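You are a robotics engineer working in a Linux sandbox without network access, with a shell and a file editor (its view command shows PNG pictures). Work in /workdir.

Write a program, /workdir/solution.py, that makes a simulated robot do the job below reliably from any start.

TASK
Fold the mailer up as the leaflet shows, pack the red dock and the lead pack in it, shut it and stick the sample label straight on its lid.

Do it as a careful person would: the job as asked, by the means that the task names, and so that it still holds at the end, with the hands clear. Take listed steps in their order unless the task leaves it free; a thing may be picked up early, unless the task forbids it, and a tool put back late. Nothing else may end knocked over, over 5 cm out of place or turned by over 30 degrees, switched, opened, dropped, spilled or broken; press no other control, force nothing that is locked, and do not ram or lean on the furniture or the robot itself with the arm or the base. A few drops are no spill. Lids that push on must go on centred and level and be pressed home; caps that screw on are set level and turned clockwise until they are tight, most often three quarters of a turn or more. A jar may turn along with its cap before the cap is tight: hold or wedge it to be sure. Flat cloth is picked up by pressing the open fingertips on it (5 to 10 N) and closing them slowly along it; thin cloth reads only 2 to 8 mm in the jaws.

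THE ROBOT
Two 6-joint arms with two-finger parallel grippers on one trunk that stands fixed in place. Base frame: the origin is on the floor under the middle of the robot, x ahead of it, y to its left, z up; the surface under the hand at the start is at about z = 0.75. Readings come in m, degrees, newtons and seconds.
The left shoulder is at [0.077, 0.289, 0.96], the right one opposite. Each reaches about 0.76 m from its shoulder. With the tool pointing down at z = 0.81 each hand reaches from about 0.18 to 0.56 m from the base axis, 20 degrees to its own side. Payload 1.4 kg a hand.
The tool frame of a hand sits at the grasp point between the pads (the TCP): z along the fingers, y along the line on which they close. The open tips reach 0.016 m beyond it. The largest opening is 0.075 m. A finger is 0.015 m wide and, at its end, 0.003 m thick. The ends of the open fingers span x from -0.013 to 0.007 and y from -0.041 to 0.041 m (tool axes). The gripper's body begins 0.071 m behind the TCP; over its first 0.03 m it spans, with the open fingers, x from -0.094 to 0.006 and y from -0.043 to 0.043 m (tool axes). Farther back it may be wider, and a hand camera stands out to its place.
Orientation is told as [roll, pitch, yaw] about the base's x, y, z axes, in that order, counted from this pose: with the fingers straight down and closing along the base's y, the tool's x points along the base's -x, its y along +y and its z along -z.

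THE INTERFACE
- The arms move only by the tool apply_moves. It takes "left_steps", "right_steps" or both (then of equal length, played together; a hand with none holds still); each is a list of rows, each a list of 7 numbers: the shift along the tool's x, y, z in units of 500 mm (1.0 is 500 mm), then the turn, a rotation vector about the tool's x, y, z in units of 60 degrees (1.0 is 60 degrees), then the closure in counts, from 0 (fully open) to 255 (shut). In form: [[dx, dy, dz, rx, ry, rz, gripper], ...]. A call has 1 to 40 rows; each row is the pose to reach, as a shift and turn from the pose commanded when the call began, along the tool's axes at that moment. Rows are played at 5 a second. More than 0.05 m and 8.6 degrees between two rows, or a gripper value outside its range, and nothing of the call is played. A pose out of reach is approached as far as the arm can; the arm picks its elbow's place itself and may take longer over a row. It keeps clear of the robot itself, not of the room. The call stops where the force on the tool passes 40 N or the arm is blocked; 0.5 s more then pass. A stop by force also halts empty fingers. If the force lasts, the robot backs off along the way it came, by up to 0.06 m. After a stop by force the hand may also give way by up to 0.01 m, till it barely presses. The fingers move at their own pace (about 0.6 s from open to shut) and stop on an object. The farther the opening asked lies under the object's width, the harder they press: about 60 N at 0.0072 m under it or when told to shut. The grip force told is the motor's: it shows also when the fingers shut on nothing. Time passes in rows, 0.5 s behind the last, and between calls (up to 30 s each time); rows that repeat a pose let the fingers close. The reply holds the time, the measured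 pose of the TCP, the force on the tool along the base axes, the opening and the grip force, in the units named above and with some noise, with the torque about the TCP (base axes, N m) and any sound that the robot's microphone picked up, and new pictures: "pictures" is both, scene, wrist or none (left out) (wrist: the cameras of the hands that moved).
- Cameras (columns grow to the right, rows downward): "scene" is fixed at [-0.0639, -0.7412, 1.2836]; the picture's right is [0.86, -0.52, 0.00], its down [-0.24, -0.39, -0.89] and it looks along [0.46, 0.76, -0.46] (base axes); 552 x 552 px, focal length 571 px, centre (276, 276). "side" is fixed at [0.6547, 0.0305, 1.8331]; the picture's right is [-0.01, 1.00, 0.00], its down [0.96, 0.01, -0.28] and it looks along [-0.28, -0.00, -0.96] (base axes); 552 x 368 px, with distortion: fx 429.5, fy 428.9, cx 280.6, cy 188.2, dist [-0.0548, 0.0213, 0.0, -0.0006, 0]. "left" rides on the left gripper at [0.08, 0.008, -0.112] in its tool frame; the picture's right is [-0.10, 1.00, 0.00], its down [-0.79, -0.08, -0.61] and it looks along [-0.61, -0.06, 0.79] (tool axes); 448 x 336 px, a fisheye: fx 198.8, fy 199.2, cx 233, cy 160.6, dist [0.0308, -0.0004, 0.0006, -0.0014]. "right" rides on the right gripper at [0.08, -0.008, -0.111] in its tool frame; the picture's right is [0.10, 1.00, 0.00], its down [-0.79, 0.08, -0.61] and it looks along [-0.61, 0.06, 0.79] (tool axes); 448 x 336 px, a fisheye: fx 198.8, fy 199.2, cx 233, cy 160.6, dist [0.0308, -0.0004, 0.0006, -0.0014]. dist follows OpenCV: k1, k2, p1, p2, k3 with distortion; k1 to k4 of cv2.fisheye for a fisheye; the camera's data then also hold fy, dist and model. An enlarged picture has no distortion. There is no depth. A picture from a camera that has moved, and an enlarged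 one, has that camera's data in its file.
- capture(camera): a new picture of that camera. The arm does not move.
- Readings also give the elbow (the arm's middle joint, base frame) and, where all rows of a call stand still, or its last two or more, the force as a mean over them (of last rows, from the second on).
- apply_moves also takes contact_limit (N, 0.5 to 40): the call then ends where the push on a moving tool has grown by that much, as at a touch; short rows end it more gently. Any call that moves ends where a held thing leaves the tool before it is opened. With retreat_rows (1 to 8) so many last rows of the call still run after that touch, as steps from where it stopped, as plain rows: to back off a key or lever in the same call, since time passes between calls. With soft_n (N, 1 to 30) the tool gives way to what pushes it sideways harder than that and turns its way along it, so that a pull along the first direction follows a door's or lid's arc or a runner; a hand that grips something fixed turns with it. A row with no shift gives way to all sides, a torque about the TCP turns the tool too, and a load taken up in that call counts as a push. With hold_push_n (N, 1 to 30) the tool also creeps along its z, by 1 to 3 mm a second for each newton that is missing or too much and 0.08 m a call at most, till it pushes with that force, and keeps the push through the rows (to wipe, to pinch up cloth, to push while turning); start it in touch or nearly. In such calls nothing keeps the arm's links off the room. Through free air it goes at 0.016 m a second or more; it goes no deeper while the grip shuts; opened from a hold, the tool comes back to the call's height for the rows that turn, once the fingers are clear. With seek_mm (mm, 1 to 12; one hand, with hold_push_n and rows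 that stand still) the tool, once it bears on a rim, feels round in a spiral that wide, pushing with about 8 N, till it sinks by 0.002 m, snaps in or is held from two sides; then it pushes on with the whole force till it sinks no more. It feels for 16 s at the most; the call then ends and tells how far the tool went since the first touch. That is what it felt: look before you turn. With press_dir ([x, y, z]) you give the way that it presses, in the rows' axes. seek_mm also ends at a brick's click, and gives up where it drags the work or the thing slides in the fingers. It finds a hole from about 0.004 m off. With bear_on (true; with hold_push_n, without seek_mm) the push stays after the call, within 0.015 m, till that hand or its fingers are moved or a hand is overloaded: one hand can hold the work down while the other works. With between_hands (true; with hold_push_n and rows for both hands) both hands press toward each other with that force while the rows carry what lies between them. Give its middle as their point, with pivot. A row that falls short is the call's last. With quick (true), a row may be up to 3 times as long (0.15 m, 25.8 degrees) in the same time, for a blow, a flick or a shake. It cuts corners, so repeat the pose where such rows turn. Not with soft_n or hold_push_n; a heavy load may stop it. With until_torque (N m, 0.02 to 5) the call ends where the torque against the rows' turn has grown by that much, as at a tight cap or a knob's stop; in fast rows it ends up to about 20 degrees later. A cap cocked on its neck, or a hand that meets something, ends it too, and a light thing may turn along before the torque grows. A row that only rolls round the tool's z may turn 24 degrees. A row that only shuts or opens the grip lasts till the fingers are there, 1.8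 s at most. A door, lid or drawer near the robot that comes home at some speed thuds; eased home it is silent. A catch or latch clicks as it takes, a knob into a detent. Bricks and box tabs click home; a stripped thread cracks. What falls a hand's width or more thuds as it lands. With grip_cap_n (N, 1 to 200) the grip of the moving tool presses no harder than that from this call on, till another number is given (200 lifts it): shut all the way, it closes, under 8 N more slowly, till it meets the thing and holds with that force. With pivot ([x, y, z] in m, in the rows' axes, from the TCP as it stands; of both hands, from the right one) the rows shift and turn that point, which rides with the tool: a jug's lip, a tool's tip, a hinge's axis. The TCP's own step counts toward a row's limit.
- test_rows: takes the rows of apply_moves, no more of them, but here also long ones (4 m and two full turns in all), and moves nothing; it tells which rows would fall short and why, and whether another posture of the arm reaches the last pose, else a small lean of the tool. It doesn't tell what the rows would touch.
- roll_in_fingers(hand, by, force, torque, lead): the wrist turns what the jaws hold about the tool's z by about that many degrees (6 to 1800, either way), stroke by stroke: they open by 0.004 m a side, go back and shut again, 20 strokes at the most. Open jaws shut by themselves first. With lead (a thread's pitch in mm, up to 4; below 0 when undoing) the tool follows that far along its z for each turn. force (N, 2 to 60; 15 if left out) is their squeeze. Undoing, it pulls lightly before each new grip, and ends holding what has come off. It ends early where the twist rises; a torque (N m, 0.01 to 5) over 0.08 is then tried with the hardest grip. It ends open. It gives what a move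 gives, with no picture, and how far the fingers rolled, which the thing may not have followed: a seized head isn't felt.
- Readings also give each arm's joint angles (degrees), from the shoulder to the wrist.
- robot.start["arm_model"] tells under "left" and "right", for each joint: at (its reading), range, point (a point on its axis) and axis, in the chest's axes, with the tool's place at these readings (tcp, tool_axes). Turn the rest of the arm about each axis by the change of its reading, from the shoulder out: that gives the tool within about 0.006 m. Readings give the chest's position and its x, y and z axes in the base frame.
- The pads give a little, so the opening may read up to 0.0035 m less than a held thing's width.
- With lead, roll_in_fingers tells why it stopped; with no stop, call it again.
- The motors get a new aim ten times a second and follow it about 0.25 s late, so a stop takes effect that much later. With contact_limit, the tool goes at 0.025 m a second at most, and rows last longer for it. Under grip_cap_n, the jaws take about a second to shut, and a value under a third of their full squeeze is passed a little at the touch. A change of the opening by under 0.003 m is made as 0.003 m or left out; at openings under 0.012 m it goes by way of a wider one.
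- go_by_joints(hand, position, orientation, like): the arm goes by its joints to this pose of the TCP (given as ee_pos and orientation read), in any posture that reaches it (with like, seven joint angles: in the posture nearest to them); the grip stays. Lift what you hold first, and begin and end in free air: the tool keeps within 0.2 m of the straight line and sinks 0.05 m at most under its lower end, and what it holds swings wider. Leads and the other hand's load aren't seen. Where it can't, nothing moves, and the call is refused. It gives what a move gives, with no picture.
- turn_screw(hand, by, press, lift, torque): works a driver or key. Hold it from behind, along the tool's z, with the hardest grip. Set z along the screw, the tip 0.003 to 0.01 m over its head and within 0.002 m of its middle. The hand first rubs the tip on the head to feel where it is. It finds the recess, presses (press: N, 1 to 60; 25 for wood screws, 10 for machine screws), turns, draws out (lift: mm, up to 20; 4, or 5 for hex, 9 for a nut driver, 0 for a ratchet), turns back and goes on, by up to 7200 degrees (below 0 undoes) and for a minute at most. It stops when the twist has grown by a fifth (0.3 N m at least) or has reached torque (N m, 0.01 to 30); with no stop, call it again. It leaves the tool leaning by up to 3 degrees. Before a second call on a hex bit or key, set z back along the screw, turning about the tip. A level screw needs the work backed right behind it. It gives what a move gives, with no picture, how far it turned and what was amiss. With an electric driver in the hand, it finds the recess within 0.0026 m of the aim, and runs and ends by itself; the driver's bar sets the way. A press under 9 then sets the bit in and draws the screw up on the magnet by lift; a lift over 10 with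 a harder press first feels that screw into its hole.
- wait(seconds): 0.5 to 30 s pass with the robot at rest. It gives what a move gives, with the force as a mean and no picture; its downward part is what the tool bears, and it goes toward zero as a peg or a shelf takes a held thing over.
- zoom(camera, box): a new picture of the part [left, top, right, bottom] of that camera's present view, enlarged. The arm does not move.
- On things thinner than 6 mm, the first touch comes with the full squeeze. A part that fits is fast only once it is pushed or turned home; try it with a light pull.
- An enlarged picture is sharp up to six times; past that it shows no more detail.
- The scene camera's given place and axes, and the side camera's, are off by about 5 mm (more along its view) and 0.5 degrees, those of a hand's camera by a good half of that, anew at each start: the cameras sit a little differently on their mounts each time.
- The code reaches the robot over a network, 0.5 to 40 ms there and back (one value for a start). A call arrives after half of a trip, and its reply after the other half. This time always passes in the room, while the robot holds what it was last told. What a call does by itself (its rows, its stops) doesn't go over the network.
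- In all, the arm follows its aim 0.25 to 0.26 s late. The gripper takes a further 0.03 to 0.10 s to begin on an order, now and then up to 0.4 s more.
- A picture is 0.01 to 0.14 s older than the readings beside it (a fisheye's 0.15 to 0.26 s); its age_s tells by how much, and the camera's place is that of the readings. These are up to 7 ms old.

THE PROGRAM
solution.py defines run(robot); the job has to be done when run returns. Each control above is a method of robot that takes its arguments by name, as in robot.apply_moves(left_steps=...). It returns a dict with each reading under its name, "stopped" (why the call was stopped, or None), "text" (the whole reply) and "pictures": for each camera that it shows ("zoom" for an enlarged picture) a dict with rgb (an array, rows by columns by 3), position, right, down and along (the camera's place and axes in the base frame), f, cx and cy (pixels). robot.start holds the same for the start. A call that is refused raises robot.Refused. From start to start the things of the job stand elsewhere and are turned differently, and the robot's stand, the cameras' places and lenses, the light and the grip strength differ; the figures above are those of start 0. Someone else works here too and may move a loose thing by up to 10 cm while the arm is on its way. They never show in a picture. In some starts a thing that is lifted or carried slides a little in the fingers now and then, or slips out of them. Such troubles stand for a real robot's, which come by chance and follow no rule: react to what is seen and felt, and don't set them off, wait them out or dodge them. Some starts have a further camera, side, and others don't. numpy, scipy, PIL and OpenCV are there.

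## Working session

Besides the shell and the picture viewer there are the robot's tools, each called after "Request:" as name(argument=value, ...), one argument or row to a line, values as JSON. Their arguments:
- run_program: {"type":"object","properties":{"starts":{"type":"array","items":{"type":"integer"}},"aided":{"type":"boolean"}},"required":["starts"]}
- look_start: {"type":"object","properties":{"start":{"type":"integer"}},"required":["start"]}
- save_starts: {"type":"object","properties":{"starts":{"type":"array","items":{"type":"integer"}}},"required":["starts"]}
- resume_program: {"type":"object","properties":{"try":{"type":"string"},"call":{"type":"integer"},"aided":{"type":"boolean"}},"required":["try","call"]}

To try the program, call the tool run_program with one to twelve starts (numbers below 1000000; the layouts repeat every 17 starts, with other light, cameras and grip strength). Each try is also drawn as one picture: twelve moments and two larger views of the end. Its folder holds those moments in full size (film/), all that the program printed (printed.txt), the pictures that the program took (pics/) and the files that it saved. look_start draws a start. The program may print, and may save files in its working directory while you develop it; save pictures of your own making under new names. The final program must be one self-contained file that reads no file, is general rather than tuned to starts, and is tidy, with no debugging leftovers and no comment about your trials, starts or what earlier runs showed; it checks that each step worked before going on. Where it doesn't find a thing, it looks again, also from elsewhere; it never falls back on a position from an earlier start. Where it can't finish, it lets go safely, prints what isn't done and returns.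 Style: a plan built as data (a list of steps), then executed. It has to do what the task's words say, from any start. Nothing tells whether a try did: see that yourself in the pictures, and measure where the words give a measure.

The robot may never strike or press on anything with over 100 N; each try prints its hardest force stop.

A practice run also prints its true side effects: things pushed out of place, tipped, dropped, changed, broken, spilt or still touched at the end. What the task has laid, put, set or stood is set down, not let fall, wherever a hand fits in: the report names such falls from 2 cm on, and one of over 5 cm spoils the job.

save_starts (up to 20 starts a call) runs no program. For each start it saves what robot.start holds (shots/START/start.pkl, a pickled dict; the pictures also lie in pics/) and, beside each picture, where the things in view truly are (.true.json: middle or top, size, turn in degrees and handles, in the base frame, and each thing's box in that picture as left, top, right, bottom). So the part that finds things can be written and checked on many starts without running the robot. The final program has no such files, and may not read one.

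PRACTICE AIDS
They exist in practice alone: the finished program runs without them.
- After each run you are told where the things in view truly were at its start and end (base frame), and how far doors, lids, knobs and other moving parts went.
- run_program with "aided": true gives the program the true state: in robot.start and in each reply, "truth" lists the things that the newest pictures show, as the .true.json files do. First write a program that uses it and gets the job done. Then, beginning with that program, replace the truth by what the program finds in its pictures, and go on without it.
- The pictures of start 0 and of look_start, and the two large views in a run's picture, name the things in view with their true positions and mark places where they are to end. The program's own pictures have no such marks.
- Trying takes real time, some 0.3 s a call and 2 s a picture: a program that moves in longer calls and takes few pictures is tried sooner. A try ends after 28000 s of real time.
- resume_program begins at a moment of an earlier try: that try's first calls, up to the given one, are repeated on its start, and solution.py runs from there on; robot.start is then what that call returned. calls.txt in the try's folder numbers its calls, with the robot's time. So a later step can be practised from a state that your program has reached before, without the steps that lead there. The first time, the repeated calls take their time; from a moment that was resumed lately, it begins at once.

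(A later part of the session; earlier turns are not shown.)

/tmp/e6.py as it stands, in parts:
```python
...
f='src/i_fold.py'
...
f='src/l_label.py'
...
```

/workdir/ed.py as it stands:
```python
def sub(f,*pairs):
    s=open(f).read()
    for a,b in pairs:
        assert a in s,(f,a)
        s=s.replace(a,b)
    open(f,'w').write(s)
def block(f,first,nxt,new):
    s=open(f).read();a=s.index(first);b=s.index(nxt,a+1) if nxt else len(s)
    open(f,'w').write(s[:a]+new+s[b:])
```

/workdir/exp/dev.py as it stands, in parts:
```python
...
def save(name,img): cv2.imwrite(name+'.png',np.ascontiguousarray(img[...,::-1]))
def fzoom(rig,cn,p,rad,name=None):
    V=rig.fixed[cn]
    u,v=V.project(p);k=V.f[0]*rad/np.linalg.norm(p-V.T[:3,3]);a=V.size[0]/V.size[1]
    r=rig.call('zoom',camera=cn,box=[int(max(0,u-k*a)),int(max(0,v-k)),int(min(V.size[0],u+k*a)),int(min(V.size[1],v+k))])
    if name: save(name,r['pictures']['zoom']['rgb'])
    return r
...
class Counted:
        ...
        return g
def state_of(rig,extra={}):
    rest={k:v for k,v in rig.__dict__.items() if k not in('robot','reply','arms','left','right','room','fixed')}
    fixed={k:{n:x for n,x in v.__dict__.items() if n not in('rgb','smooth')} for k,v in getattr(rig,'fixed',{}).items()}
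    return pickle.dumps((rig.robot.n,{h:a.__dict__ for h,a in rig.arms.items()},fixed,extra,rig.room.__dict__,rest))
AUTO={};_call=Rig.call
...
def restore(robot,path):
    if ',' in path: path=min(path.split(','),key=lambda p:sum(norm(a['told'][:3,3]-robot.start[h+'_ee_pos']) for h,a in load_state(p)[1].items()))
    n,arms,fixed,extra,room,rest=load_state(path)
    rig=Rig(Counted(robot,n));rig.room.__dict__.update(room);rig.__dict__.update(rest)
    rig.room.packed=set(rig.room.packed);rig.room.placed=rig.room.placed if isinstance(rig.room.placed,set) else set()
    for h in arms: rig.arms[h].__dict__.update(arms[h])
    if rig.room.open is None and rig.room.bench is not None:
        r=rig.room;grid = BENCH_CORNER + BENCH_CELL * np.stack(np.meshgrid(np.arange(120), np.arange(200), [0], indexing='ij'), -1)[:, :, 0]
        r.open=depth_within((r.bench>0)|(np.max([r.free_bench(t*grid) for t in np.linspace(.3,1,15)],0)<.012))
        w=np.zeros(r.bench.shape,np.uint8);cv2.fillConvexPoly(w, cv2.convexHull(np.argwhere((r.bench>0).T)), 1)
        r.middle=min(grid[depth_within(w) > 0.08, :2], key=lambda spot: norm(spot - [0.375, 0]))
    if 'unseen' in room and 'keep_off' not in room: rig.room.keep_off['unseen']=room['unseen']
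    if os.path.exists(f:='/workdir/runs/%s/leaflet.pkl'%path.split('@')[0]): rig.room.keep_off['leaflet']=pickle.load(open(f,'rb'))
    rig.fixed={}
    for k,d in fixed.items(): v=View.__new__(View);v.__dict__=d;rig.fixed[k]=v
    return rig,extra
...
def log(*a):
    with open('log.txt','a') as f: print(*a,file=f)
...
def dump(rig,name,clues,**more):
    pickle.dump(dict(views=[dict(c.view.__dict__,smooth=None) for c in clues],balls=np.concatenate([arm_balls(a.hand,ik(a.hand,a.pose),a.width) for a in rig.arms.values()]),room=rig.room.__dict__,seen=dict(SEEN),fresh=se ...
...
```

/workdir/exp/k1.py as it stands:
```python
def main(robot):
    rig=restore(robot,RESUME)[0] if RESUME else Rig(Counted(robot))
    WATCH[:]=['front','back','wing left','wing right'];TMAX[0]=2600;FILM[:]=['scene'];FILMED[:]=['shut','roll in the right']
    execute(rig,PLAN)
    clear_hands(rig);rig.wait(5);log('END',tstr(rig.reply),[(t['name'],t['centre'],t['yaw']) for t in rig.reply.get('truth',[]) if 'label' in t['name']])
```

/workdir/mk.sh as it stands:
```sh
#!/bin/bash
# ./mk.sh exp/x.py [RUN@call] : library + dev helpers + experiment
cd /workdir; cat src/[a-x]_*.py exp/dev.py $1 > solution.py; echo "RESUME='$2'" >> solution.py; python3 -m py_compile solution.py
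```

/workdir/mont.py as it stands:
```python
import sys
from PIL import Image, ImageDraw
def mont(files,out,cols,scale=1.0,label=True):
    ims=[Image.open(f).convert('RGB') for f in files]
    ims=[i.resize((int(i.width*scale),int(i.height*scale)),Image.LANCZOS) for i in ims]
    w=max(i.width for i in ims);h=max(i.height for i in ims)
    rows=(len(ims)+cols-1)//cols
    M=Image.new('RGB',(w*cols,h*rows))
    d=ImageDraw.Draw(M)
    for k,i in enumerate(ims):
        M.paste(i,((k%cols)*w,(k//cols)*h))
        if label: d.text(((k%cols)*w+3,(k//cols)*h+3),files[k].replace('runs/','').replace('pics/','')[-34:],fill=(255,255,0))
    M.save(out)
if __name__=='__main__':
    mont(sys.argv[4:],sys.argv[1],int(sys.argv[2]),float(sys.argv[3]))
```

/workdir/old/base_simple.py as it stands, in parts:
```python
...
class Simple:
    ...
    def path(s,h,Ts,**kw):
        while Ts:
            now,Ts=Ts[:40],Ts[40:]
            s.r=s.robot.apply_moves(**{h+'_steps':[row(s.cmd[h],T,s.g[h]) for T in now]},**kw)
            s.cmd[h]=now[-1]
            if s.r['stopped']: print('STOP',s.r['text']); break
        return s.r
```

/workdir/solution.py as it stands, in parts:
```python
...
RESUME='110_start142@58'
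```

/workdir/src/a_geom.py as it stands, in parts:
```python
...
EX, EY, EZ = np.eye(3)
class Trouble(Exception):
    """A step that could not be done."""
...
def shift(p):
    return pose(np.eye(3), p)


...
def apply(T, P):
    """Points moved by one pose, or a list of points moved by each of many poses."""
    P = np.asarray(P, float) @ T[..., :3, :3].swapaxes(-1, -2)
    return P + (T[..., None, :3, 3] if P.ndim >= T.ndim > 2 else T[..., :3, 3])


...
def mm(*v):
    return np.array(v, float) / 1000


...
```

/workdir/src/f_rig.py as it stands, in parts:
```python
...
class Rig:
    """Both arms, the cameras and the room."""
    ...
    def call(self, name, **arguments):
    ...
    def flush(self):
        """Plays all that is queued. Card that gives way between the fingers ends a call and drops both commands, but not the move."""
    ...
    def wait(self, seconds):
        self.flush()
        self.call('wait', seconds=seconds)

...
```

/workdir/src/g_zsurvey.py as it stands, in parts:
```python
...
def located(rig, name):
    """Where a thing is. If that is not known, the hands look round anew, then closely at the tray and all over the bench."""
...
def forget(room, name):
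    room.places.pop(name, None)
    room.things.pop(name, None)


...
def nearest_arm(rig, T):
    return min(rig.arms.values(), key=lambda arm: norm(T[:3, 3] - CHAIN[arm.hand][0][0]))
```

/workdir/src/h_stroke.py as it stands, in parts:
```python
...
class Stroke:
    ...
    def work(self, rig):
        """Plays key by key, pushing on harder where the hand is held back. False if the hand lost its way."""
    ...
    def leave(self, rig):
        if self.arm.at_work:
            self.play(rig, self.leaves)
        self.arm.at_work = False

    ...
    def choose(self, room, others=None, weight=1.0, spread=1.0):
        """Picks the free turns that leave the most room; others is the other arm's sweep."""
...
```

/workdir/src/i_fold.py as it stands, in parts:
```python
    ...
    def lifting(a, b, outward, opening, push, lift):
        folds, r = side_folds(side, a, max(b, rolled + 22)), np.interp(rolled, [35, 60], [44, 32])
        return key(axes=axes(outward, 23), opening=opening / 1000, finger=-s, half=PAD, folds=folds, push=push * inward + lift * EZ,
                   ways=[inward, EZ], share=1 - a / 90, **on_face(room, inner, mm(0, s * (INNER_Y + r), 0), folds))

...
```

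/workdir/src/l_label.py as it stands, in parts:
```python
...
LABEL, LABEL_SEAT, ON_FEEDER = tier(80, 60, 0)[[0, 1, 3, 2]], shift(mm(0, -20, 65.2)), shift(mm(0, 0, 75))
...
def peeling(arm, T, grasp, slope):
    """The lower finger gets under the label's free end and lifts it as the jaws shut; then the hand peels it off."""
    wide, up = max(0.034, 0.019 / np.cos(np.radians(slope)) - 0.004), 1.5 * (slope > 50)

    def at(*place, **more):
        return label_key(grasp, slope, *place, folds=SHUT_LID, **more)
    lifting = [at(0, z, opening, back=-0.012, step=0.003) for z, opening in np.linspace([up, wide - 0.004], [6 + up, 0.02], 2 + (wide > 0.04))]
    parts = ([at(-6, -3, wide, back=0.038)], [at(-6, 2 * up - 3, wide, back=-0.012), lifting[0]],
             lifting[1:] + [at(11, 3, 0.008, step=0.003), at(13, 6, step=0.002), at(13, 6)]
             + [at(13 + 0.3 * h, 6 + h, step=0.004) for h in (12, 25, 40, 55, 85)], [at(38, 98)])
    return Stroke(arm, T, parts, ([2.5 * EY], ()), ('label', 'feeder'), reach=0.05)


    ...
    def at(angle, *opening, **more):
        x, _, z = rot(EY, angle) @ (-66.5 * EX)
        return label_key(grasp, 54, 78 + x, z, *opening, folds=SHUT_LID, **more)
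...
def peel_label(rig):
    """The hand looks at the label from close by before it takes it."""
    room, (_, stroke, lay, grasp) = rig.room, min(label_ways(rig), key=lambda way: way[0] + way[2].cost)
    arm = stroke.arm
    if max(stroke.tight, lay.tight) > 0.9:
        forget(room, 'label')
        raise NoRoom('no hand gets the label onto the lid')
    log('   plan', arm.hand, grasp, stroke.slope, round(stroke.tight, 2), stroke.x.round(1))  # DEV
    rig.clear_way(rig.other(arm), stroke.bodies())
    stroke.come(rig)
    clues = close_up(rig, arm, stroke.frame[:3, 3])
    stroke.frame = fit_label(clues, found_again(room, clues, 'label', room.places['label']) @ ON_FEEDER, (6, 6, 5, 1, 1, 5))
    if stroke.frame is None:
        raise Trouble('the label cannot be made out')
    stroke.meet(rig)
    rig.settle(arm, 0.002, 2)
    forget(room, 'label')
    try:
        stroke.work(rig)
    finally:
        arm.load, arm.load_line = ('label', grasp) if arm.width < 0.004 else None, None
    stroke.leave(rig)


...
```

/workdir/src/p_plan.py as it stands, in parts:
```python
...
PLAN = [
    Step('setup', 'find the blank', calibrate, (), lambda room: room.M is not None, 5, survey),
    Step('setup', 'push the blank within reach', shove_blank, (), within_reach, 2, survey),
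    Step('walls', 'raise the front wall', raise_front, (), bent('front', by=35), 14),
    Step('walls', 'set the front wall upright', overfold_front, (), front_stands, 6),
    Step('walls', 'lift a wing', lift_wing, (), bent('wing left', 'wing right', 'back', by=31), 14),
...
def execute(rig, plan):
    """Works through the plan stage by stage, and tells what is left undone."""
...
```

```bash
cd /workdir && cat > /tmp/e1.py <<'E'
from ed import *
sub('exp/dev.py',
("fixed,extra,rig.room.__dict__,rest))","fixed,extra,slim(rig.room),rest))"),
("def state_of(rig,extra={}):","""def slim(room):
    if room.bench is None: return room.__dict__
    if not os.path.exists('bench.pkl'): pickle.dump((room.bench,room.open),open('bench.pkl','wb'))
    return dict(room.__dict__,bench='file',open='file')
def state_of(rig,extra={}):"""),
("    rig=Rig(Counted(robot,n));","    if isinstance(room['bench'],str): room['bench'],room['open']=pickle.load(open('/workdir/runs/%s/bench.pkl'%re.split('[@/]',path)[0],'rb'))\n    rig=Rig(Counted(robot,n));"))
E
PYTHONPATH=. python3 /tmp/e1.py
grep -h -A22 "stick the label" runs/1[01]*/log.txt | grep "plan left (\|^     [3-7] @" | cut -c1-32,88-120 | grep -A5 " 70 " | head -60; ls -la runs/*/auto.pkl | awk '{print $5,$9}' | tail -20
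cat > exp/p70.py <<'E'
def main(robot):
    rig=restore(robot,RESUME)[0] if RESUME else Rig(Counted(robot))
    if not RESUME: execute(rig,PLAN[:1])
    room=rig.room;T=located(rig,'label')@ON_FEEDER;rig.wait(0.5);log('CK',rig.robot.n)
    arm=nearest_arm(rig,T);grasp=(-1,0);stroke=peeling(arm,T,grasp,70).choose(room);stroke.slope=70;log(stroke.tight);stroke.tight=0
    globals()['label_ways']=lambda rig:[(0,stroke,stroke,grasp)]
    def snap(rig):
        n=rig.robot.n
        for cam in rig.fixed: fzoom(rig,cam,apply(T,mm(-25,0,10)),0.06,'f%03d_%s'%(n,cam))
        save('f%03d_left'%n,rig.call('capture',camera='left')['pictures']['left']['rgb'])
    globals()['snap']=snap
    peel_label(rig);rig.flush();log(arm.load)
E
./mk.sh exp/p70.py
```

```text
   plan left (-1, -15) 70 0.24 [
     3 @781 [ 0.  1. -1.] [] 92/
     4 @782 [ 1.  0. -2.] [] 92/
     5 @783 [-1.  4. -6.] [] 92/
     6 @784 [-7.  2. -7.] [] 92/
     7 @785 [-8.  1. -7.] [] 92/
--
   plan left (-1, -15) 70 0.2 [1
     3 @649 [-2.  2. -4.] [] 92/
     4 @650 [-5.  2. -5.] [] 92/
     5 @651 [-3.  5. -6.] [] 92/
     6 @652 [-10.   2.  -6.] [] 
     7 @653 [-11.   1.  -7.] [] 
--
   plan left (1, 0) 70 0.06 [0.4
     3 @736 [ 2. -0.  0.] [] 92/
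     4 @737 [ 2.  0. -0.] [] 92/
     5 @738 [7. 0. 3.] [] 92/88/
     6 @739 [ 5. -1.  1.] [] 92/
     7 @740 [ 4. -0.  3.] [] 92/
--
   plan left (1, 0) 70 0.03 [0.2
     3 @783 [-0.  1. -1.] [] 91/
     4 @784 [-0.  0. -2.] [] 91/
     5 @786 [ 0. -0. -4.] [] 91/
     6 @787 [-9. -0. -8.] [] 91/
     7 @788 [-9. -0. -7.] [] 91/
   plan left (-1, -15) 70 0.0 [0
     3 @798 [-1.  2. -1.] [] 91/
     4 @799 [-3.  1. -2.] [] 91/
     5 @800 [-2.  3. -2.] [] 91/
     6 @801 [-7.  2. -3.] [] 91/
     7 @802 [-7.  2. -3.] [] 91/
--
   plan left (-1, -15) 70 0.25 [
     3 @761 [-2.  0. -3.] [] 90/
     4 @762 [-5.  0. -4.] [] 90/
     5 @764 [-2.  1. -3.] [] 90/
     6 @765 [-8.  1. -4.] [] 90/
     7 @766 [-7.  1. -5.] [] 90/
--
   plan left (-1, 15) 70 0.0 [0.
     3 @617 [ 1. -0. -0.] [] 92/
     4 @618 [ 3. -2. -0.] [] 92/
     5 @619 [ 4. -6.  1.] [] 92/
     6 @620 [-0.  1. -4.] [] 92/
     7 @621 [-0.  2. -2.] [] 92/
--
   plan left (-1, 15) 70 0.0 [0.
     3 @664 [ 1. -1.  1.] [] 91/
     4 @665 [-1. -1.  1.] [] 91/
     5 @666 [ 4. -5. -1.] [] 91/
     6 @667 [ -7.  -5. -12.] [] 
     7 @668 [ -9.  -4. -12.] [] 
--
   plan left (-1, -15) 70 0.0 [0
     3 @721 [3. 2. 1.] [] 92/88/
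     4 @722 [ 3.  1. -0.] [] 92/
     5 @723 [-2.  2. -9.] [] 92/
     6 @724 [-5. -1. -7.] [] 92/
812159 runs/087_start74/auto.pkl
5 runs/090_start83/auto.pkl
5 runs/091_start83/auto.pkl
1752495 runs/092_start86/auto.pkl
1958617 runs/093_start86/auto.pkl
2061690 runs/094_start86/auto.pkl
5 runs/095_start86/auto.pkl
1531272 runs/096_start86/auto.pkl
1531272 runs/097_start86/auto.pkl
13668319 runs/099_start92/auto.pkl
27155055 runs/100_start113/auto.pkl
1644809 runs/101_start117/auto.pkl
1335962 runs/102_start117/auto.pkl
830615 runs/103_start110/auto.pkl
311344 runs/104_start110/auto.pkl
1972914 runs/105_start110/auto.pkl
10960543 runs/107_start129/auto.pkl
78021 runs/108_start67/auto.pkl
24574126 runs/109_start67/auto.pkl
33939819 runs/110_start146/auto.pkl
```

Request:
run_program(
  starts=[150],
  aided=true,
)

```text
start 150: the program ran to its end; ended at 73 s after 89 calls; force stops 0; side effects: sample label is still touched; picture: runs/111_start150/film.png
truly, at the start (base frame, m): mailer middle [0.462, 0.048, 0.751], turned -126.0 degrees; red dock middle [0.529, -0.246, 0.778], turned 157.0 degrees; mailer inside top [0.465, 0.046, 0.752], turned -126.0 degrees; lead pack middle [0.488, -0.33, 0.764], turned 151.0 degrees; sample label middle [0.478, 0.387, 0.825], turned -117.0 degrees; mailer right inner wall middle [0.355, -0.097, 0.751], turned to -0.0 degrees (shut 90.0, open 0.0); mailer front wall middle [0.395, 0.097, 0.751], turned to 0.0 degrees (shut 90.0, open 0.0); mailer right wall top middle [0.375, -0.07, 0.751], turned to -0.0 degrees (shut 90.0, open 0.0); mailer right front ear middle [0.336, 0.015, 0.751], turned to -0.0 degrees (shut 90.0, open 0.0); mailer right outer wall middle [0.395, -0.043, 0.751], turned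 to -0.0 degrees (shut 90.0, open 0.0); mailer left front ear middle [0.456, 0.178, 0.751], turned to -0.0 degrees (shut 90.0, open 0.0); mailer right back ear middle [0.468, -0.081, 0.751], turned to 0.0 degrees (shut 90.0, open 0.0); mailer left outer wall middle [0.529, 0.14, 0.751], turned to -0.0 degrees (shut 90.0, open 0.0); mailer right lid wing middle [0.538, -0.127, 0.751], turned to 0.0 degrees (shut 90.0, open 0.0); mailer left wall top middle [0.549, 0.167, 0.751], turned to -0.0 degrees (shut 90.0, open 0.0); mailer back wall middle [0.529, -0.001, 0.751], turned to -0.0 degrees (shut 90.0, open 0.0)
truly, at the end (base frame, m): mailer middle [0.462, 0.048, 0.751], turned -126.0 degrees; red dock middle [0.529, -0.246, 0.778], turned 157.0 degrees; mailer inside top [0.465, 0.046, 0.752], turned -126.0 degrees; lead pack middle [0.488, -0.33, 0.764], turned 151.0 degrees; sample label middle [0.483, 0.381, 0.893], turned -117.0 degrees; label feeder middle [0.516, 0.367, 0.787], turned -117.0 degrees; mailer left front ear middle [0.456, 0.178, 0.751], turned to -0.0 degrees (shut 90.0, open 0.0); mailer left inner wall middle [0.569, 0.194, 0.751], turned to -0.0 degrees (shut 90.0, open 0.0); mailer right inner wall middle [0.355, -0.097, 0.751], turned to -0.0 degrees (shut 90.0, open 0.0); mailer left wall top middle [0.549, 0.167, 0.751], turned to -0.0 degrees (shut 90.0, open 0.0); sample tray middle [0.509, -0.287, 0.756], turned 154.0 degrees; mailer right wall top middle [0.375, -0.07, 0.751], turned to -0.0 degrees (shut 90.0, open 0.0); mailer left outer wall middle [0.529, 0.14, 0.751], turned to -0.0 degrees (shut 90.0, open 0.0); mailer right outer wall middle [0.395, -0.043, 0.751], turned to -0.0 degrees (shut 90.0, open 0.0); mailer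 right back ear middle [0.468, -0.081, 0.751], turned to 0.0 degrees (shut 90.0, open 0.0); mailer front wall middle [0.395, 0.097, 0.751], turned to 0.0 degrees (shut 90.0, open 0.0)
truly, parts that move: mailer right inner wall turns from 90 (shut) to 0 (open) degrees: -0 at the start, -0 to -0 on the way, -0 at the end; mailer front wall turns from 90 (shut) to 0 (open) degrees: 0 at the start, 0 to 0 on the way, 0 at the end; mailer right wall top turns from 90 (shut) to 0 (open) degrees: -0 at the start, -0 to -0 on the way, -0 at the end; mailer right front ear turns from 90 (shut) to 0 (open) degrees: -0 at the start, -0 to -0 on the way, -0 at the end; mailer right outer wall turns from 90 (shut) to 0 (open) degrees: -0 at the start, -0 to -0 on the way, -0 at the end; mailer left front ear turns from 90 (shut) to 0 (open) degrees: -0 at the start, -0 to -0 on the way, -0 at the end; mailer right back ear turns from 90 (shut) to 0 (open) degrees: 0 at the start, 0 to 0 on the way, 0 at the end; mailer left outer wall turns from 90 (shut) to 0 (open) degrees: -0 at the start, -0 to -0 on the way, -0 at the end
```

```bash
cd /workdir && tail -20 runs/111_start150/log.txt | cut -c1-140; ls runs/111_start150/f0*; rm -f v/a.png; F=$(ls runs/111_start150/f0*scene.png | head -5; ls runs/111_start150/f0*left.png | head -5); python3 mont.py v/a.png 5 0.65 $F
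```

```text
   find pack 1.5
CK 43
0.0
   plan left (-1, 0) 70 0 [0.]
   find label 1.3
   close [-3.8 10.8] -2.5
   label fits [0.55 0.74 0.78 0.88 0.88 0.88 0.89]
   label fits [0.55 0.67 0.74 0.85 0.87 0.88 0.88 0.89 0.89]
   label [-0.2 -0.1  0.4  1.  -0.   0.3]
     3 @49 [2. 1. 4.] [] -0/-0/0/0 [90, 90, 90, 90]  w 34 34
     4 @53 [ 1. -0.  2.] [] -0/-0/0/0 [90, 90, 90, 90]  w 20 20
     5 @57 [ 2. -2. -2.] [] -0/-0/0/0 [90, 90, 90, 90]  w 8 8
     6 @61 [-6. -3. -7.] [] -0/-0/0/0 [90, 90, 90, 90]  w 0 0
     7 @65 [-6. -4. -7.] [] -0/-0/0/0 [90, 90, 90, 90]  w 0 0
     8 @69 [ 1. -0.  2.] [] -0/-0/0/0 [90, 90, 90, 90]  w 0 0
     9 @73 [ 3. -0.  5.] [] -0/-0/0/0 [90, 90, 90, 90]  w 0 0
     10 @77 [2. 0. 5.] [] -0/-0/0/0 [90, 90, 90, 90]  w 0 0
     11 @81 [1. 1. 5.] [] -0/-0/0/0 [90, 90, 90, 90]  w 0 0
     12 @85 [1. 0. 5.] [] -0/-0/0/0 [90, 90, 90, 90]  w 0 0
('label', (-1, 0))
runs/111_start150/f049_left.png
runs/111_start150/f049_scene.png
runs/111_start150/f049_side.png
runs/111_start150/f053_left.png
runs/111_start150/f053_scene.png
runs/111_start150/f053_side.png
runs/111_start150/f057_left.png
runs/111_start150/f057_scene.png
runs/111_start150/f057_side.png
runs/111_start150/f061_left.png
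runs/111_start150/f061_scene.png
runs/111_start150/f061_side.png
runs/111_start150/f065_left.png
runs/111_start150/f065_scene.png
runs/111_start150/f065_side.png
runs/111_start150/f069_left.png
runs/111_start150/f069_scene.png
runs/111_start150/f069_side.png
runs/111_start150/f073_left.png
runs/111_start150/f073_scene.png
runs/111_start150/f073_side.png
runs/111_start150/f077_left.png
runs/111_start150/f077_scene.png
runs/111_start150/f077_side.png
runs/111_start150/f081_left.png
runs/111_start150/f081_scene.png
runs/111_start150/f081_side.png
runs/111_start150/f085_left.png
runs/111_start150/f085_scene.png
runs/111_start150/f085_side.png
```

View /workdir/v/a.png

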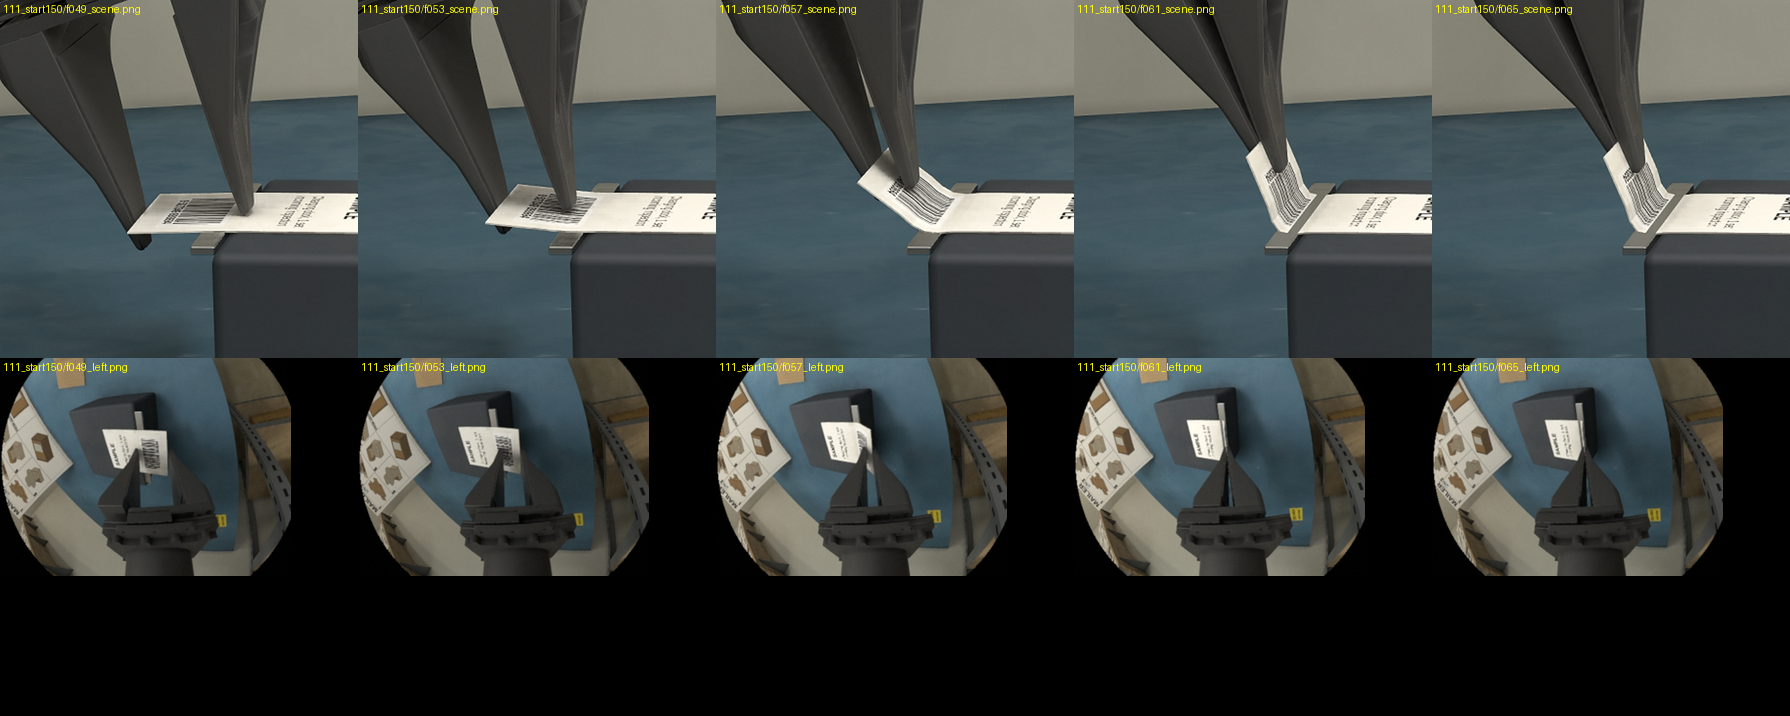

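```bash
cd /workdir && cat ends.py | head -30; for r in 098 106 110; do python3 ends.py $r; done; for d in runs/098_* runs/106_* runs/110_*; do echo $d $(grep -A1 "stick the label" $d/log.txt | grep "plan left (" | tail -1); done
```

```text
import glob,re,sys,numpy as np
for d in sorted(glob.glob('/workdir/runs/'+sys.argv[1]+'*')):
    L=open(d+'/log.txt').read();l=[x for x in L.split('\n') if x.startswith('END')]
    if not l: continue
    M=eval(re.search(r'M=(\(.*?\)|None)',l[0])[1]);T=re.search(r"'sample label', (\[.*?\]), (\S+?)\)",l[0])
    if M and T:
        a=np.radians(M[1]);p=(np.array(eval(T[1]))-M[0])*1e3
        print(d[-2:],np.round([p[0]*np.cos(a)+p[1]*np.sin(a),p[1]*np.cos(a)-p[0]*np.sin(a),p[2]]),(float(T[2])-M[1]+135)%90-45,re.findall(r'label (\[.*)',L)[-1:])
00 [ -1. -19.  64.] 1.0 ['[ 4.7  1.8  1.9 -0.7 -1.   1.1]']
02 [  6. -19.  64.] 1.0 ['[12.8 -0.9 -2.5 -0.3 -2.  -0.6]']
03 [  7. -23.  64.] 0.0 ['[ 9.5 -0.4 -3.7 -0.2 -2.5  0.2]']
04 [  3. -20.  64.] 1.0 ['[ 6.3  2.2  0.2 -1.1 -1.   0.3]']
92 [ 44. 333.  74.] 27.0 []
93 [ 89. 303.  74.] -32.0 []
94 [ -1. -22.  64.] 0.0 ['[ 0.7 -2.   2.4 -0.8 -0.8  0.1]']
95 [-192.  325.   74.] -1.0 []
96 [  2. -23.  63.] 0.0 ['[ 6.9 -2.7  0.5 -1.2 -1.8 -1. ]']
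97 [-28. 464.  74.] 8.0 []
98 [ -7. -21.  63.] 2.0 ['[-6.1  0.8  1.8 -0.9 -1.7  1.5]']
99 [  1. -14.  63.] 0.0 ['[-1.4  8.1  0.7  0.2 -1.9  0.6]']
11 [ -1. -22.  63.] 1.0 ['[ 1.3 -1.5 -1.6 -0.2 -2.2 -0.1]']
25 [ -2. -16.  63.] 0.0 ['[ 9.2  6.3 -2.7 -0.2 -2.  -0.3]']
26 [ -2. -22.  63.] 1.0 ['[ 4.3  0.4 -1.3 -0.5 -2.2  1.2]']
27 [  2. -22.  63.] 0.0 ['[ 5.3  0.3 -3.1 -0.2 -1.7 -0.5]']
29 [-333.  274.   74.] 17.0 []
30 [ -2. -22.  63.] 0.0 ['[ 1.6 -1.8 -2.9 -0.1 -1.8 -0.2]']
34 [ -4. -22.  63.] 0.0 ['[ 1.6 -7.  -2.9 -0.4 -2.   0.4]']
37 [  2. -26.  63.] -1.0 ['[ 4.6 -6.2 -2.3 -0.2 -2.3 -0.2]']
63 [  0. -20.  63.] 0.0 ['[ 4.4  0.4 -0.4 -0.2 -2.   0.5]']
65 [ -0. -17.  63.] 0.0 ['[ 1.4  3.6 -1.7 -0.4 -2.1 -0.5]']
70 [  3. -19.  63.] 0.0 ['[ 8.2 -0.9 -1.4  0.1 -2.5 -0.5]']
01 [-262.  403.   74.] -37.0 []
38 [ -2. -22.  63.] 0.0 ['[ 4.2 -0.8 -1.5  0.2 -2.1 -0. ]']
41 [ -3. -19.  63.] 0.0 ['[ 0.9  2.1 -1.6 -0.4 -2.2  0. ]']
42 [ -0. -15.  63.] 0.0 ['[13.1  9.8 -2.4  0.1 -2.1  0.2]']
43 [  1. -22.  63.] 0.0 ['[ 4.7 -4.2 -0.9 -0.7 -2.   0.3]']
44 [  3. -21.  63.] 0.0 ['[ 5.4 -1.3 -4.5 -0.3 -1.9 -0.3]']
46 [107. 353.  74.] -29.0 []
47 [ -2. -20.  63.] 1.0 ['[ 1.9  0.  -2.9 -0.2 -1.9  0.2]']
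51 [ -3. -19.  63.] 1.0 ['[ 1.5 -2.6 -3.7 -0.2 -2.1 -0. ]']
54 [  3. -14.  63.] 1.0 ['[ 4.6  5.4 -2.3  0.  -2.3  0.2]']
84 [-325.  397.   74.] -33.0 []
runs/098_start100 plan left (1, 15) 58 0.0 [0.]
runs/098_start102 plan left (1, 0) 42 0.0 [0.]
runs/098_start103 plan left (-1, 15) 70 0.0 [0.]
runs/098_start104 plan left (1, 0) 42 0.0 [0.]
runs/098_start92
runs/098_start93
runs/098_start94 plan left (1, 0) 42 0.0 [0.]
runs/098_start95
runs/098_start96 plan left (1, 0) 42 0.0 [0.]
runs/098_start97
runs/098_start98 plan left (1, 15) 58 0.08 [0.7]
runs/098_start99 plan left (-1, 0) 70 0.02 [0.2]
runs/106_start111 plan left (1, 0) 42 0.0 [0.]
runs/106_start125 plan left (-1, -15) 70 0.0 [0.]
runs/106_start126 plan left (1, 0) 42 0.0 [0.]
runs/106_start127 plan left (1, 0) 42 0.12 [0.9]
runs/106_start129
runs/106_start130 plan left (1, 0) 42 0.0 [0.]
runs/106_start134 plan left (1, 0) 70 0.36 [0.5]
runs/106_start137 plan left (-1, 15) 70 0.0 [0.]
runs/106_start63 plan left (1, 15) 42 0.0 [0.]
runs/106_start65 plan left (-1, 0) 70 0.0 [0.]
runs/106_start70 plan left (1, 0) 42 0.0 [0.]
runs/106_start90 plan left (1, 0) 70 0.01 [0.1]
runs/110_start101
runs/110_start138 plan left (1, 0) 42 0.0 [0.]
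runs/110_start141 plan left (1, 0) 70 0.02 [0.2]
runs/110_start142 plan left (-1, -15) 70 0.0 [0.]
runs/110_start143 plan left (1, 0) 42 0.0 [0.]
runs/110_start144 plan left (1, 0) 42 0.11 [0.8]
runs/110_start146
runs/110_start147 plan left (1, 0) 42 0.0 [0.]
runs/110_start150 plan left (-1, 0) 70 0.0 [0.]
runs/110_start151 plan left (1, 15) 58 0.0 [0.]
runs/110_start154 plan left (-1, 15) 70 0.0 [0.]
runs/110_start84
```

```bash
cd /workdir && cat > exp/p70.py <<'E'
def main(robot):
    rig=restore(robot,RESUME)[0] if RESUME else Rig(Counted(robot))
    if not RESUME: execute(rig,PLAN[:1])
    room=rig.room;T=located(rig,'label')@ON_FEEDER
    arm=nearest_arm(rig,T);grasp=GRASP;stroke=peeling(arm,T,grasp,SLOPE).choose(room);stroke.slope=SLOPE;log(stroke.tight);stroke.tight=0
    globals()['label_ways']=lambda rig:[(0,stroke,stroke,grasp)]
    def snap(rig):
        n=rig.robot.n
        if len(SN)<6: SN.append(fzoom(rig,'scene',apply(T,mm(-25,0,10)),0.05,'f%03d_scene'%n))
    globals()['snap']=snap;SN=[];f=fit_label
    globals()['fit_label']=lambda *a:f(*a)@shift(mm(*ERR))
    peel_label(rig);rig.flush();log(arm.load)
GRASP,SLOPE,ERR=(-1,0),70,(0,0,-3.5)
E
./mk.sh exp/p70.py 111_start150@43
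```

```text
(no output)
```

Request:
resume_program(
  try="111_start150",
  call=43,
)

```text
start 150: the program ran to its end; ended at 72 s after 21 calls; force stops 0; side effects: sample label is still touched; picture: runs/112_start150/film.png
truly, at the start (base frame, m): mailer middle [0.462, 0.048, 0.751], turned -126.0 degrees; red dock middle [0.529, -0.246, 0.778], turned 157.0 degrees; mailer inside top [0.465, 0.046, 0.752], turned -126.0 degrees; lead pack middle [0.488, -0.33, 0.764], turned 151.0 degrees; sample label middle [0.478, 0.387, 0.825], turned -117.0 degrees; mailer right inner wall middle [0.355, -0.097, 0.751], turned to -0.0 degrees (shut 90.0, open 0.0); mailer front wall middle [0.395, 0.097, 0.751], turned to 0.0 degrees (shut 90.0, open 0.0); mailer right wall top middle [0.375, -0.07, 0.751], turned to -0.0 degrees (shut 90.0, open 0.0); mailer right front ear middle [0.336, 0.015, 0.751], turned to -0.0 degrees (shut 90.0, open 0.0); mailer right outer wall middle [0.395, -0.043, 0.751], turned to -0.0 degrees (shut 90.0, open 0.0); mailer left front ear middle [0.456, 0.178, 0.751], turned to -0.0 degrees (shut 90.0, open 0.0); mailer right back ear middle [0.468, -0.081, 0.751], turned to 0.0 degrees (shut 90.0, open 0.0); mailer left outer wall middle [0.529, 0.14, 0.751], turned to -0.0 degrees (shut 90.0, open 0.0); mailer right lid wing middle [0.538, -0.127, 0.751], turned to 0.0 degrees (shut 90.0, open 0.0); mailer left wall top middle [0.549, 0.167, 0.751], turned to -0.0 degrees (shut 90.0, open 0.0); mailer back wall middle [0.529, -0.001, 0.751], turned to -0.0 degrees (shut 90.0, open 0.0)
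truly, at the end (base frame, m): mailer middle [0.462, 0.048, 0.751], turned -126.0 degrees; red dock middle [0.529, -0.246, 0.778], turned 157.0 degrees; mailer inside top [0.465, 0.046, 0.752], turned -126.0 degrees; lead pack middle [0.488, -0.33, 0.764], turned 151.0 degrees; sample label middle [0.482, 0.382, 0.886], turned -118.0 degrees; label feeder middle [0.516, 0.367, 0.787], turned -117.0 degrees; mailer left front ear middle [0.456, 0.178, 0.751], turned to -0.0 degrees (shut 90.0, open 0.0); mailer left inner wall middle [0.569, 0.194, 0.751], turned to -0.0 degrees (shut 90.0, open 0.0); mailer right inner wall middle [0.355, -0.097, 0.751], turned to -0.0 degrees (shut 90.0, open 0.0); mailer left wall top middle [0.549, 0.167, 0.751], turned to -0.0 degrees (shut 90.0, open 0.0); sample tray middle [0.509, -0.287, 0.756], turned 154.0 degrees; mailer right wall top middle [0.375, -0.07, 0.751], turned to -0.0 degrees (shut 90.0, open 0.0); mailer left outer wall middle [0.529, 0.14, 0.751], turned to -0.0 degrees (shut 90.0, open 0.0); mailer right outer wall middle [0.395, -0.043, 0.751], turned to -0.0 degrees (shut 90.0, open 0.0); mailer right back ear middle [0.468, -0.081, 0.751], turned to 0.0 degrees (shut 90.0, open 0.0); mailer front wall middle [0.395, 0.097, 0.751], turned to 0.0 degrees (shut 90.0, open 0.0)
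truly, parts that move: mailer right inner wall turns from 90 (shut) to 0 (open) degrees: -0 at the start, -0 to -0 on the way, -0 at the end; mailer front wall turns from 90 (shut) to 0 (open) degrees: 0 at the start, 0 to 0 on the way, 0 at the end; mailer right wall top turns from 90 (shut) to 0 (open) degrees: -0 at the start, -0 to -0 on the way, -0 at the end; mailer right front ear turns from 90 (shut) to 0 (open) degrees: -0 at the start, -0 to -0 on the way, -0 at the end; mailer right outer wall turns from 90 (shut) to 0 (open) degrees: -0 at the start, -0 to -0 on the way, -0 at the end; mailer left front ear turns from 90 (shut) to 0 (open) degrees: -0 at the start, -0 to -0 on the way, -0 at the end; mailer right back ear turns from 90 (shut) to 0 (open) degrees: 0 at the start, 0 to 0 on the way, 0 at the end; mailer left outer wall turns from 90 (shut) to 0 (open) degrees: -0 at the start, -0 to -0 on the way, -0 at the end
```

```bash
cd /workdir && cat > pl.sh <<'E'
#!/bin/bash
# pl.sh RUN.. : peel films
rm -f v/a.png; F=""
for r in "$@"; do grep "^     [3-9] @" runs/${r}_*/log.txt | sed 's/\[\].* w / w /' | tr -d '\n' | tr -s ' '; echo; F="$F $(ls runs/${r}_*/f0*scene.png | head -6)"; done
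python3 mont.py v/a.png 6 0.5 $F
E
chmod +x pl.sh; ./pl.sh 112
```

```text
 3 @48 [ 0. -1. 1.] w 34 34 4 @50 [ 1. -1. -1.] w 20 20 5 @52 [ -2. -2. -11.] w 7 8 6 @54 [ -7. -3. -11.] w 0 0 7 @56 [ -7. -3. -11.] w 0 0 8 @58 [-3. -2. -4.] w 0 0 9 @60 [ 1. -1. 3.] w 0 0
```

View /workdir/v/a.png

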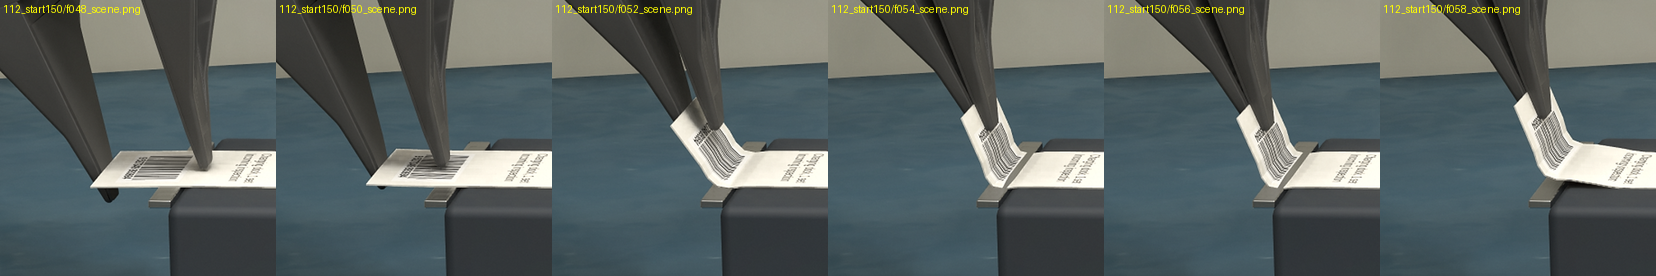

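```bash
cd /workdir && cat > /tmp/e1.py <<'E'
from ed import *
sub('src/l_label.py',
("wide, up = max(0.034, 0.019 / np.cos(np.radians(slope)) - 0.004), 1.5 * (slope > 50)","wide, steep = max(0.034, 0.019 / np.cos(np.radians(slope)) - 0.004), (slope - 42) / 28"),
("and lifts it as the jaws shut; then the hand peels it off.","and lifts it, the jaws shut, and the hand peels it off."),
("""    lifting = [at(0, z, opening, back=-0.012, step=0.003) for z, opening in np.linspace([up, wide - 0.004], [6 + up, 0.02], 2 + (wide > 0.04))]
    parts = ([at(-6, -3, wide, back=0.038)], [at(-6, 2 * up - 3, wide, back=-0.012), lifting[0]],
             lifting[1:] + [at(11, 3, 0.008, step=0.003), at(13, 6, step=0.002), at(13, 6)]
             + [at(13 + 0.3 * h, 6 + h, step=0.004) for h in (12, 25, 40, 55, 85)], [at(38, 98)])
""","""    lifting = [at(steep * x, z + steep * higher, opening, back=-0.012, step=0.003)
               for x, z, higher, opening in ((1, 0, 2, wide - 0.004), (2, 3, 4, wide - 0.009), (3.5, 6, 4.5, 0.02))]
    parts = ([at(-6, -3, wide, back=0.038)], [at(-6, 4 * steep - 3, wide, back=-0.012), lifting[0]],
             lifting[1:] + [at(11, 3 + steep, 0.008, step=0.003), at(13, 6, step=0.002), at(13, 6)],
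             [at(13 + 0.3 * h, 6 + h, step=0.004) for h in (12, 25, 40, 55, 85, 92)])
"""),
("""    forget(room, 'label')
    try:
        stroke.work(rig)
    finally:
        arm.load, arm.load_line = ('label', grasp) if arm.width < 0.004 else None, None
    stroke.leave(rig)
""","""    forget(room, 'label')
    for _ in range(3):
        stroke.work(rig)
        if arm.width < 0.004:
            arm.load, arm.load_line = ('label', grasp), None
            return stroke.leave(rig)
        stroke.frame = stroke.frame @ shift(0.004 * EZ)
    raise Trouble('the jaws do not shut on the label')
"""))
E
PYTHONPATH=. python3 /tmp/e1.py; sed -i 's/^GRASP,SLOPE,ERR=.*/GRASP,SLOPE,ERR=(-1,0),70,(-3,0,3)/' exp/p70.py; ./mk.sh exp/p70.py 111_start150@43
```

```text
(no output)
```

Request:
resume_program(
  try="111_start150",
  call=43,
)

```text
start 150: the program ran to its end; ended at 71 s after 17 calls; force stops 0; side effects: sample label is still touched; picture: runs/113_start150/film.png
truly, at the start (base frame, m): mailer middle [0.462, 0.048, 0.751], turned -126.0 degrees; red dock middle [0.529, -0.246, 0.778], turned 157.0 degrees; mailer inside top [0.465, 0.046, 0.752], turned -126.0 degrees; lead pack middle [0.488, -0.33, 0.764], turned 151.0 degrees; sample label middle [0.478, 0.387, 0.825], turned -117.0 degrees; mailer right inner wall middle [0.355, -0.097, 0.751], turned to -0.0 degrees (shut 90.0, open 0.0); mailer front wall middle [0.395, 0.097, 0.751], turned to 0.0 degrees (shut 90.0, open 0.0); mailer right wall top middle [0.375, -0.07, 0.751], turned to -0.0 degrees (shut 90.0, open 0.0); mailer right front ear middle [0.336, 0.015, 0.751], turned to -0.0 degrees (shut 90.0, open 0.0); mailer right outer wall middle [0.395, -0.043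, 0.751], turned to -0.0 degrees (shut 90.0, open 0.0); mailer left front ear middle [0.456, 0.178, 0.751], turned to -0.0 degrees (shut 90.0, open 0.0); mailer right back ear middle [0.468, -0.081, 0.751], turned to 0.0 degrees (shut 90.0, open 0.0); mailer left outer wall middle [0.529, 0.14, 0.751], turned to -0.0 degrees (shut 90.0, open 0.0); mailer right lid wing middle [0.538, -0.127, 0.751], turned to 0.0 degrees (shut 90.0, open 0.0); mailer left wall top middle [0.549, 0.167, 0.751], turned to -0.0 degrees (shut 90.0, open 0.0); mailer back wall middle [0.529, -0.001, 0.751], turned to -0.0 degrees (shut 90.0, open 0.0)
truly, at the end (base frame, m): mailer middle [0.462, 0.048, 0.751], turned -126.0 degrees; red dock middle [0.529, -0.246, 0.778], turned 157.0 degrees; mailer inside top [0.465, 0.046, 0.752], turned -126.0 degrees; lead pack middle [0.488, -0.33, 0.764], turned 151.0 degrees; sample label middle [0.482, 0.385, 0.892], turned -117.0 degrees; label feeder middle [0.516, 0.367, 0.787], turned -118.0 degrees; mailer left front ear middle [0.456, 0.178, 0.751], turned to -0.0 degrees (shut 90.0, open 0.0); mailer left inner wall middle [0.569, 0.194, 0.751], turned to -0.0 degrees (shut 90.0, open 0.0); mailer right inner wall middle [0.355, -0.097, 0.751], turned to -0.0 degrees (shut 90.0, open 0.0); mailer left wall top middle [0.549, 0.167, 0.751], turned to -0.0 degrees (shut 90.0, open 0.0); sample tray middle [0.509, -0.287, 0.756], turned 154.0 degrees; mailer right wall top middle [0.375, -0.07, 0.751], turned to -0.0 degrees (shut 90.0, open 0.0); mailer left outer wall middle [0.529, 0.14, 0.751], turned to -0.0 degrees (shut 90.0, open 0.0); mailer right outer wall middle [0.395, -0.043, 0.751], turned to -0.0 degrees (shut 90.0, open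 0.0); mailer right back ear middle [0.468, -0.081, 0.751], turned to 0.0 degrees (shut 90.0, open 0.0); mailer front wall middle [0.395, 0.097, 0.751], turned to 0.0 degrees (shut 90.0, open 0.0)
truly, parts that move: mailer right inner wall turns from 90 (shut) to 0 (open) degrees: -0 at the start, -0 to -0 on the way, -0 at the end; mailer front wall turns from 90 (shut) to 0 (open) degrees: 0 at the start, 0 to 0 on the way, 0 at the end; mailer right wall top turns from 90 (shut) to 0 (open) degrees: -0 at the start, -0 to -0 on the way, -0 at the end; mailer right front ear turns from 90 (shut) to 0 (open) degrees: -0 at the start, -0 to -0 on the way, -0 at the end; mailer right outer wall turns from 90 (shut) to 0 (open) degrees: -0 at the start, -0 to -0 on the way, -0 at the end; mailer left front ear turns from 90 (shut) to 0 (open) degrees: -0 at the start, -0 to -0 on the way, -0 at the end; mailer right back ear turns from 90 (shut) to 0 (open) degrees: 0 at the start, 0 to 0 on the way, 0 at the end; mailer left outer wall turns from 90 (shut) to 0 (open) degrees: -0 at the start, -0 to -0 on the way, -0 at the end
```

```bash
cd /workdir && ./pl.sh 113
```

```text
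 3 @50 [ 2. -1. 2.] w 42 43 4 @52 [1. 1. 3.] w 20 20 5 @54 [-2. 0. 1.] w 8 8 6 @56 [-9. -1. -4.] w 0 0 7 @58 [-9. -0. -4.] w 0 0
```

View /workdir/v/a.png

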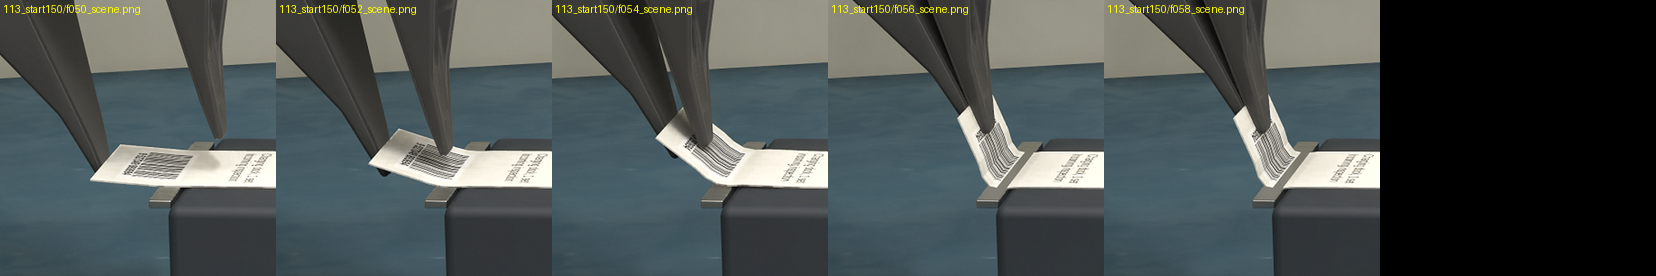

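```bash
cd /workdir && sed -i "s/FILM\[:\]=\['scene'\]/FILM[:]=[]/" exp/k1.py && ./mk.sh exp/k1.py && cp -r src old/src_114
```

```text
(no output)
```

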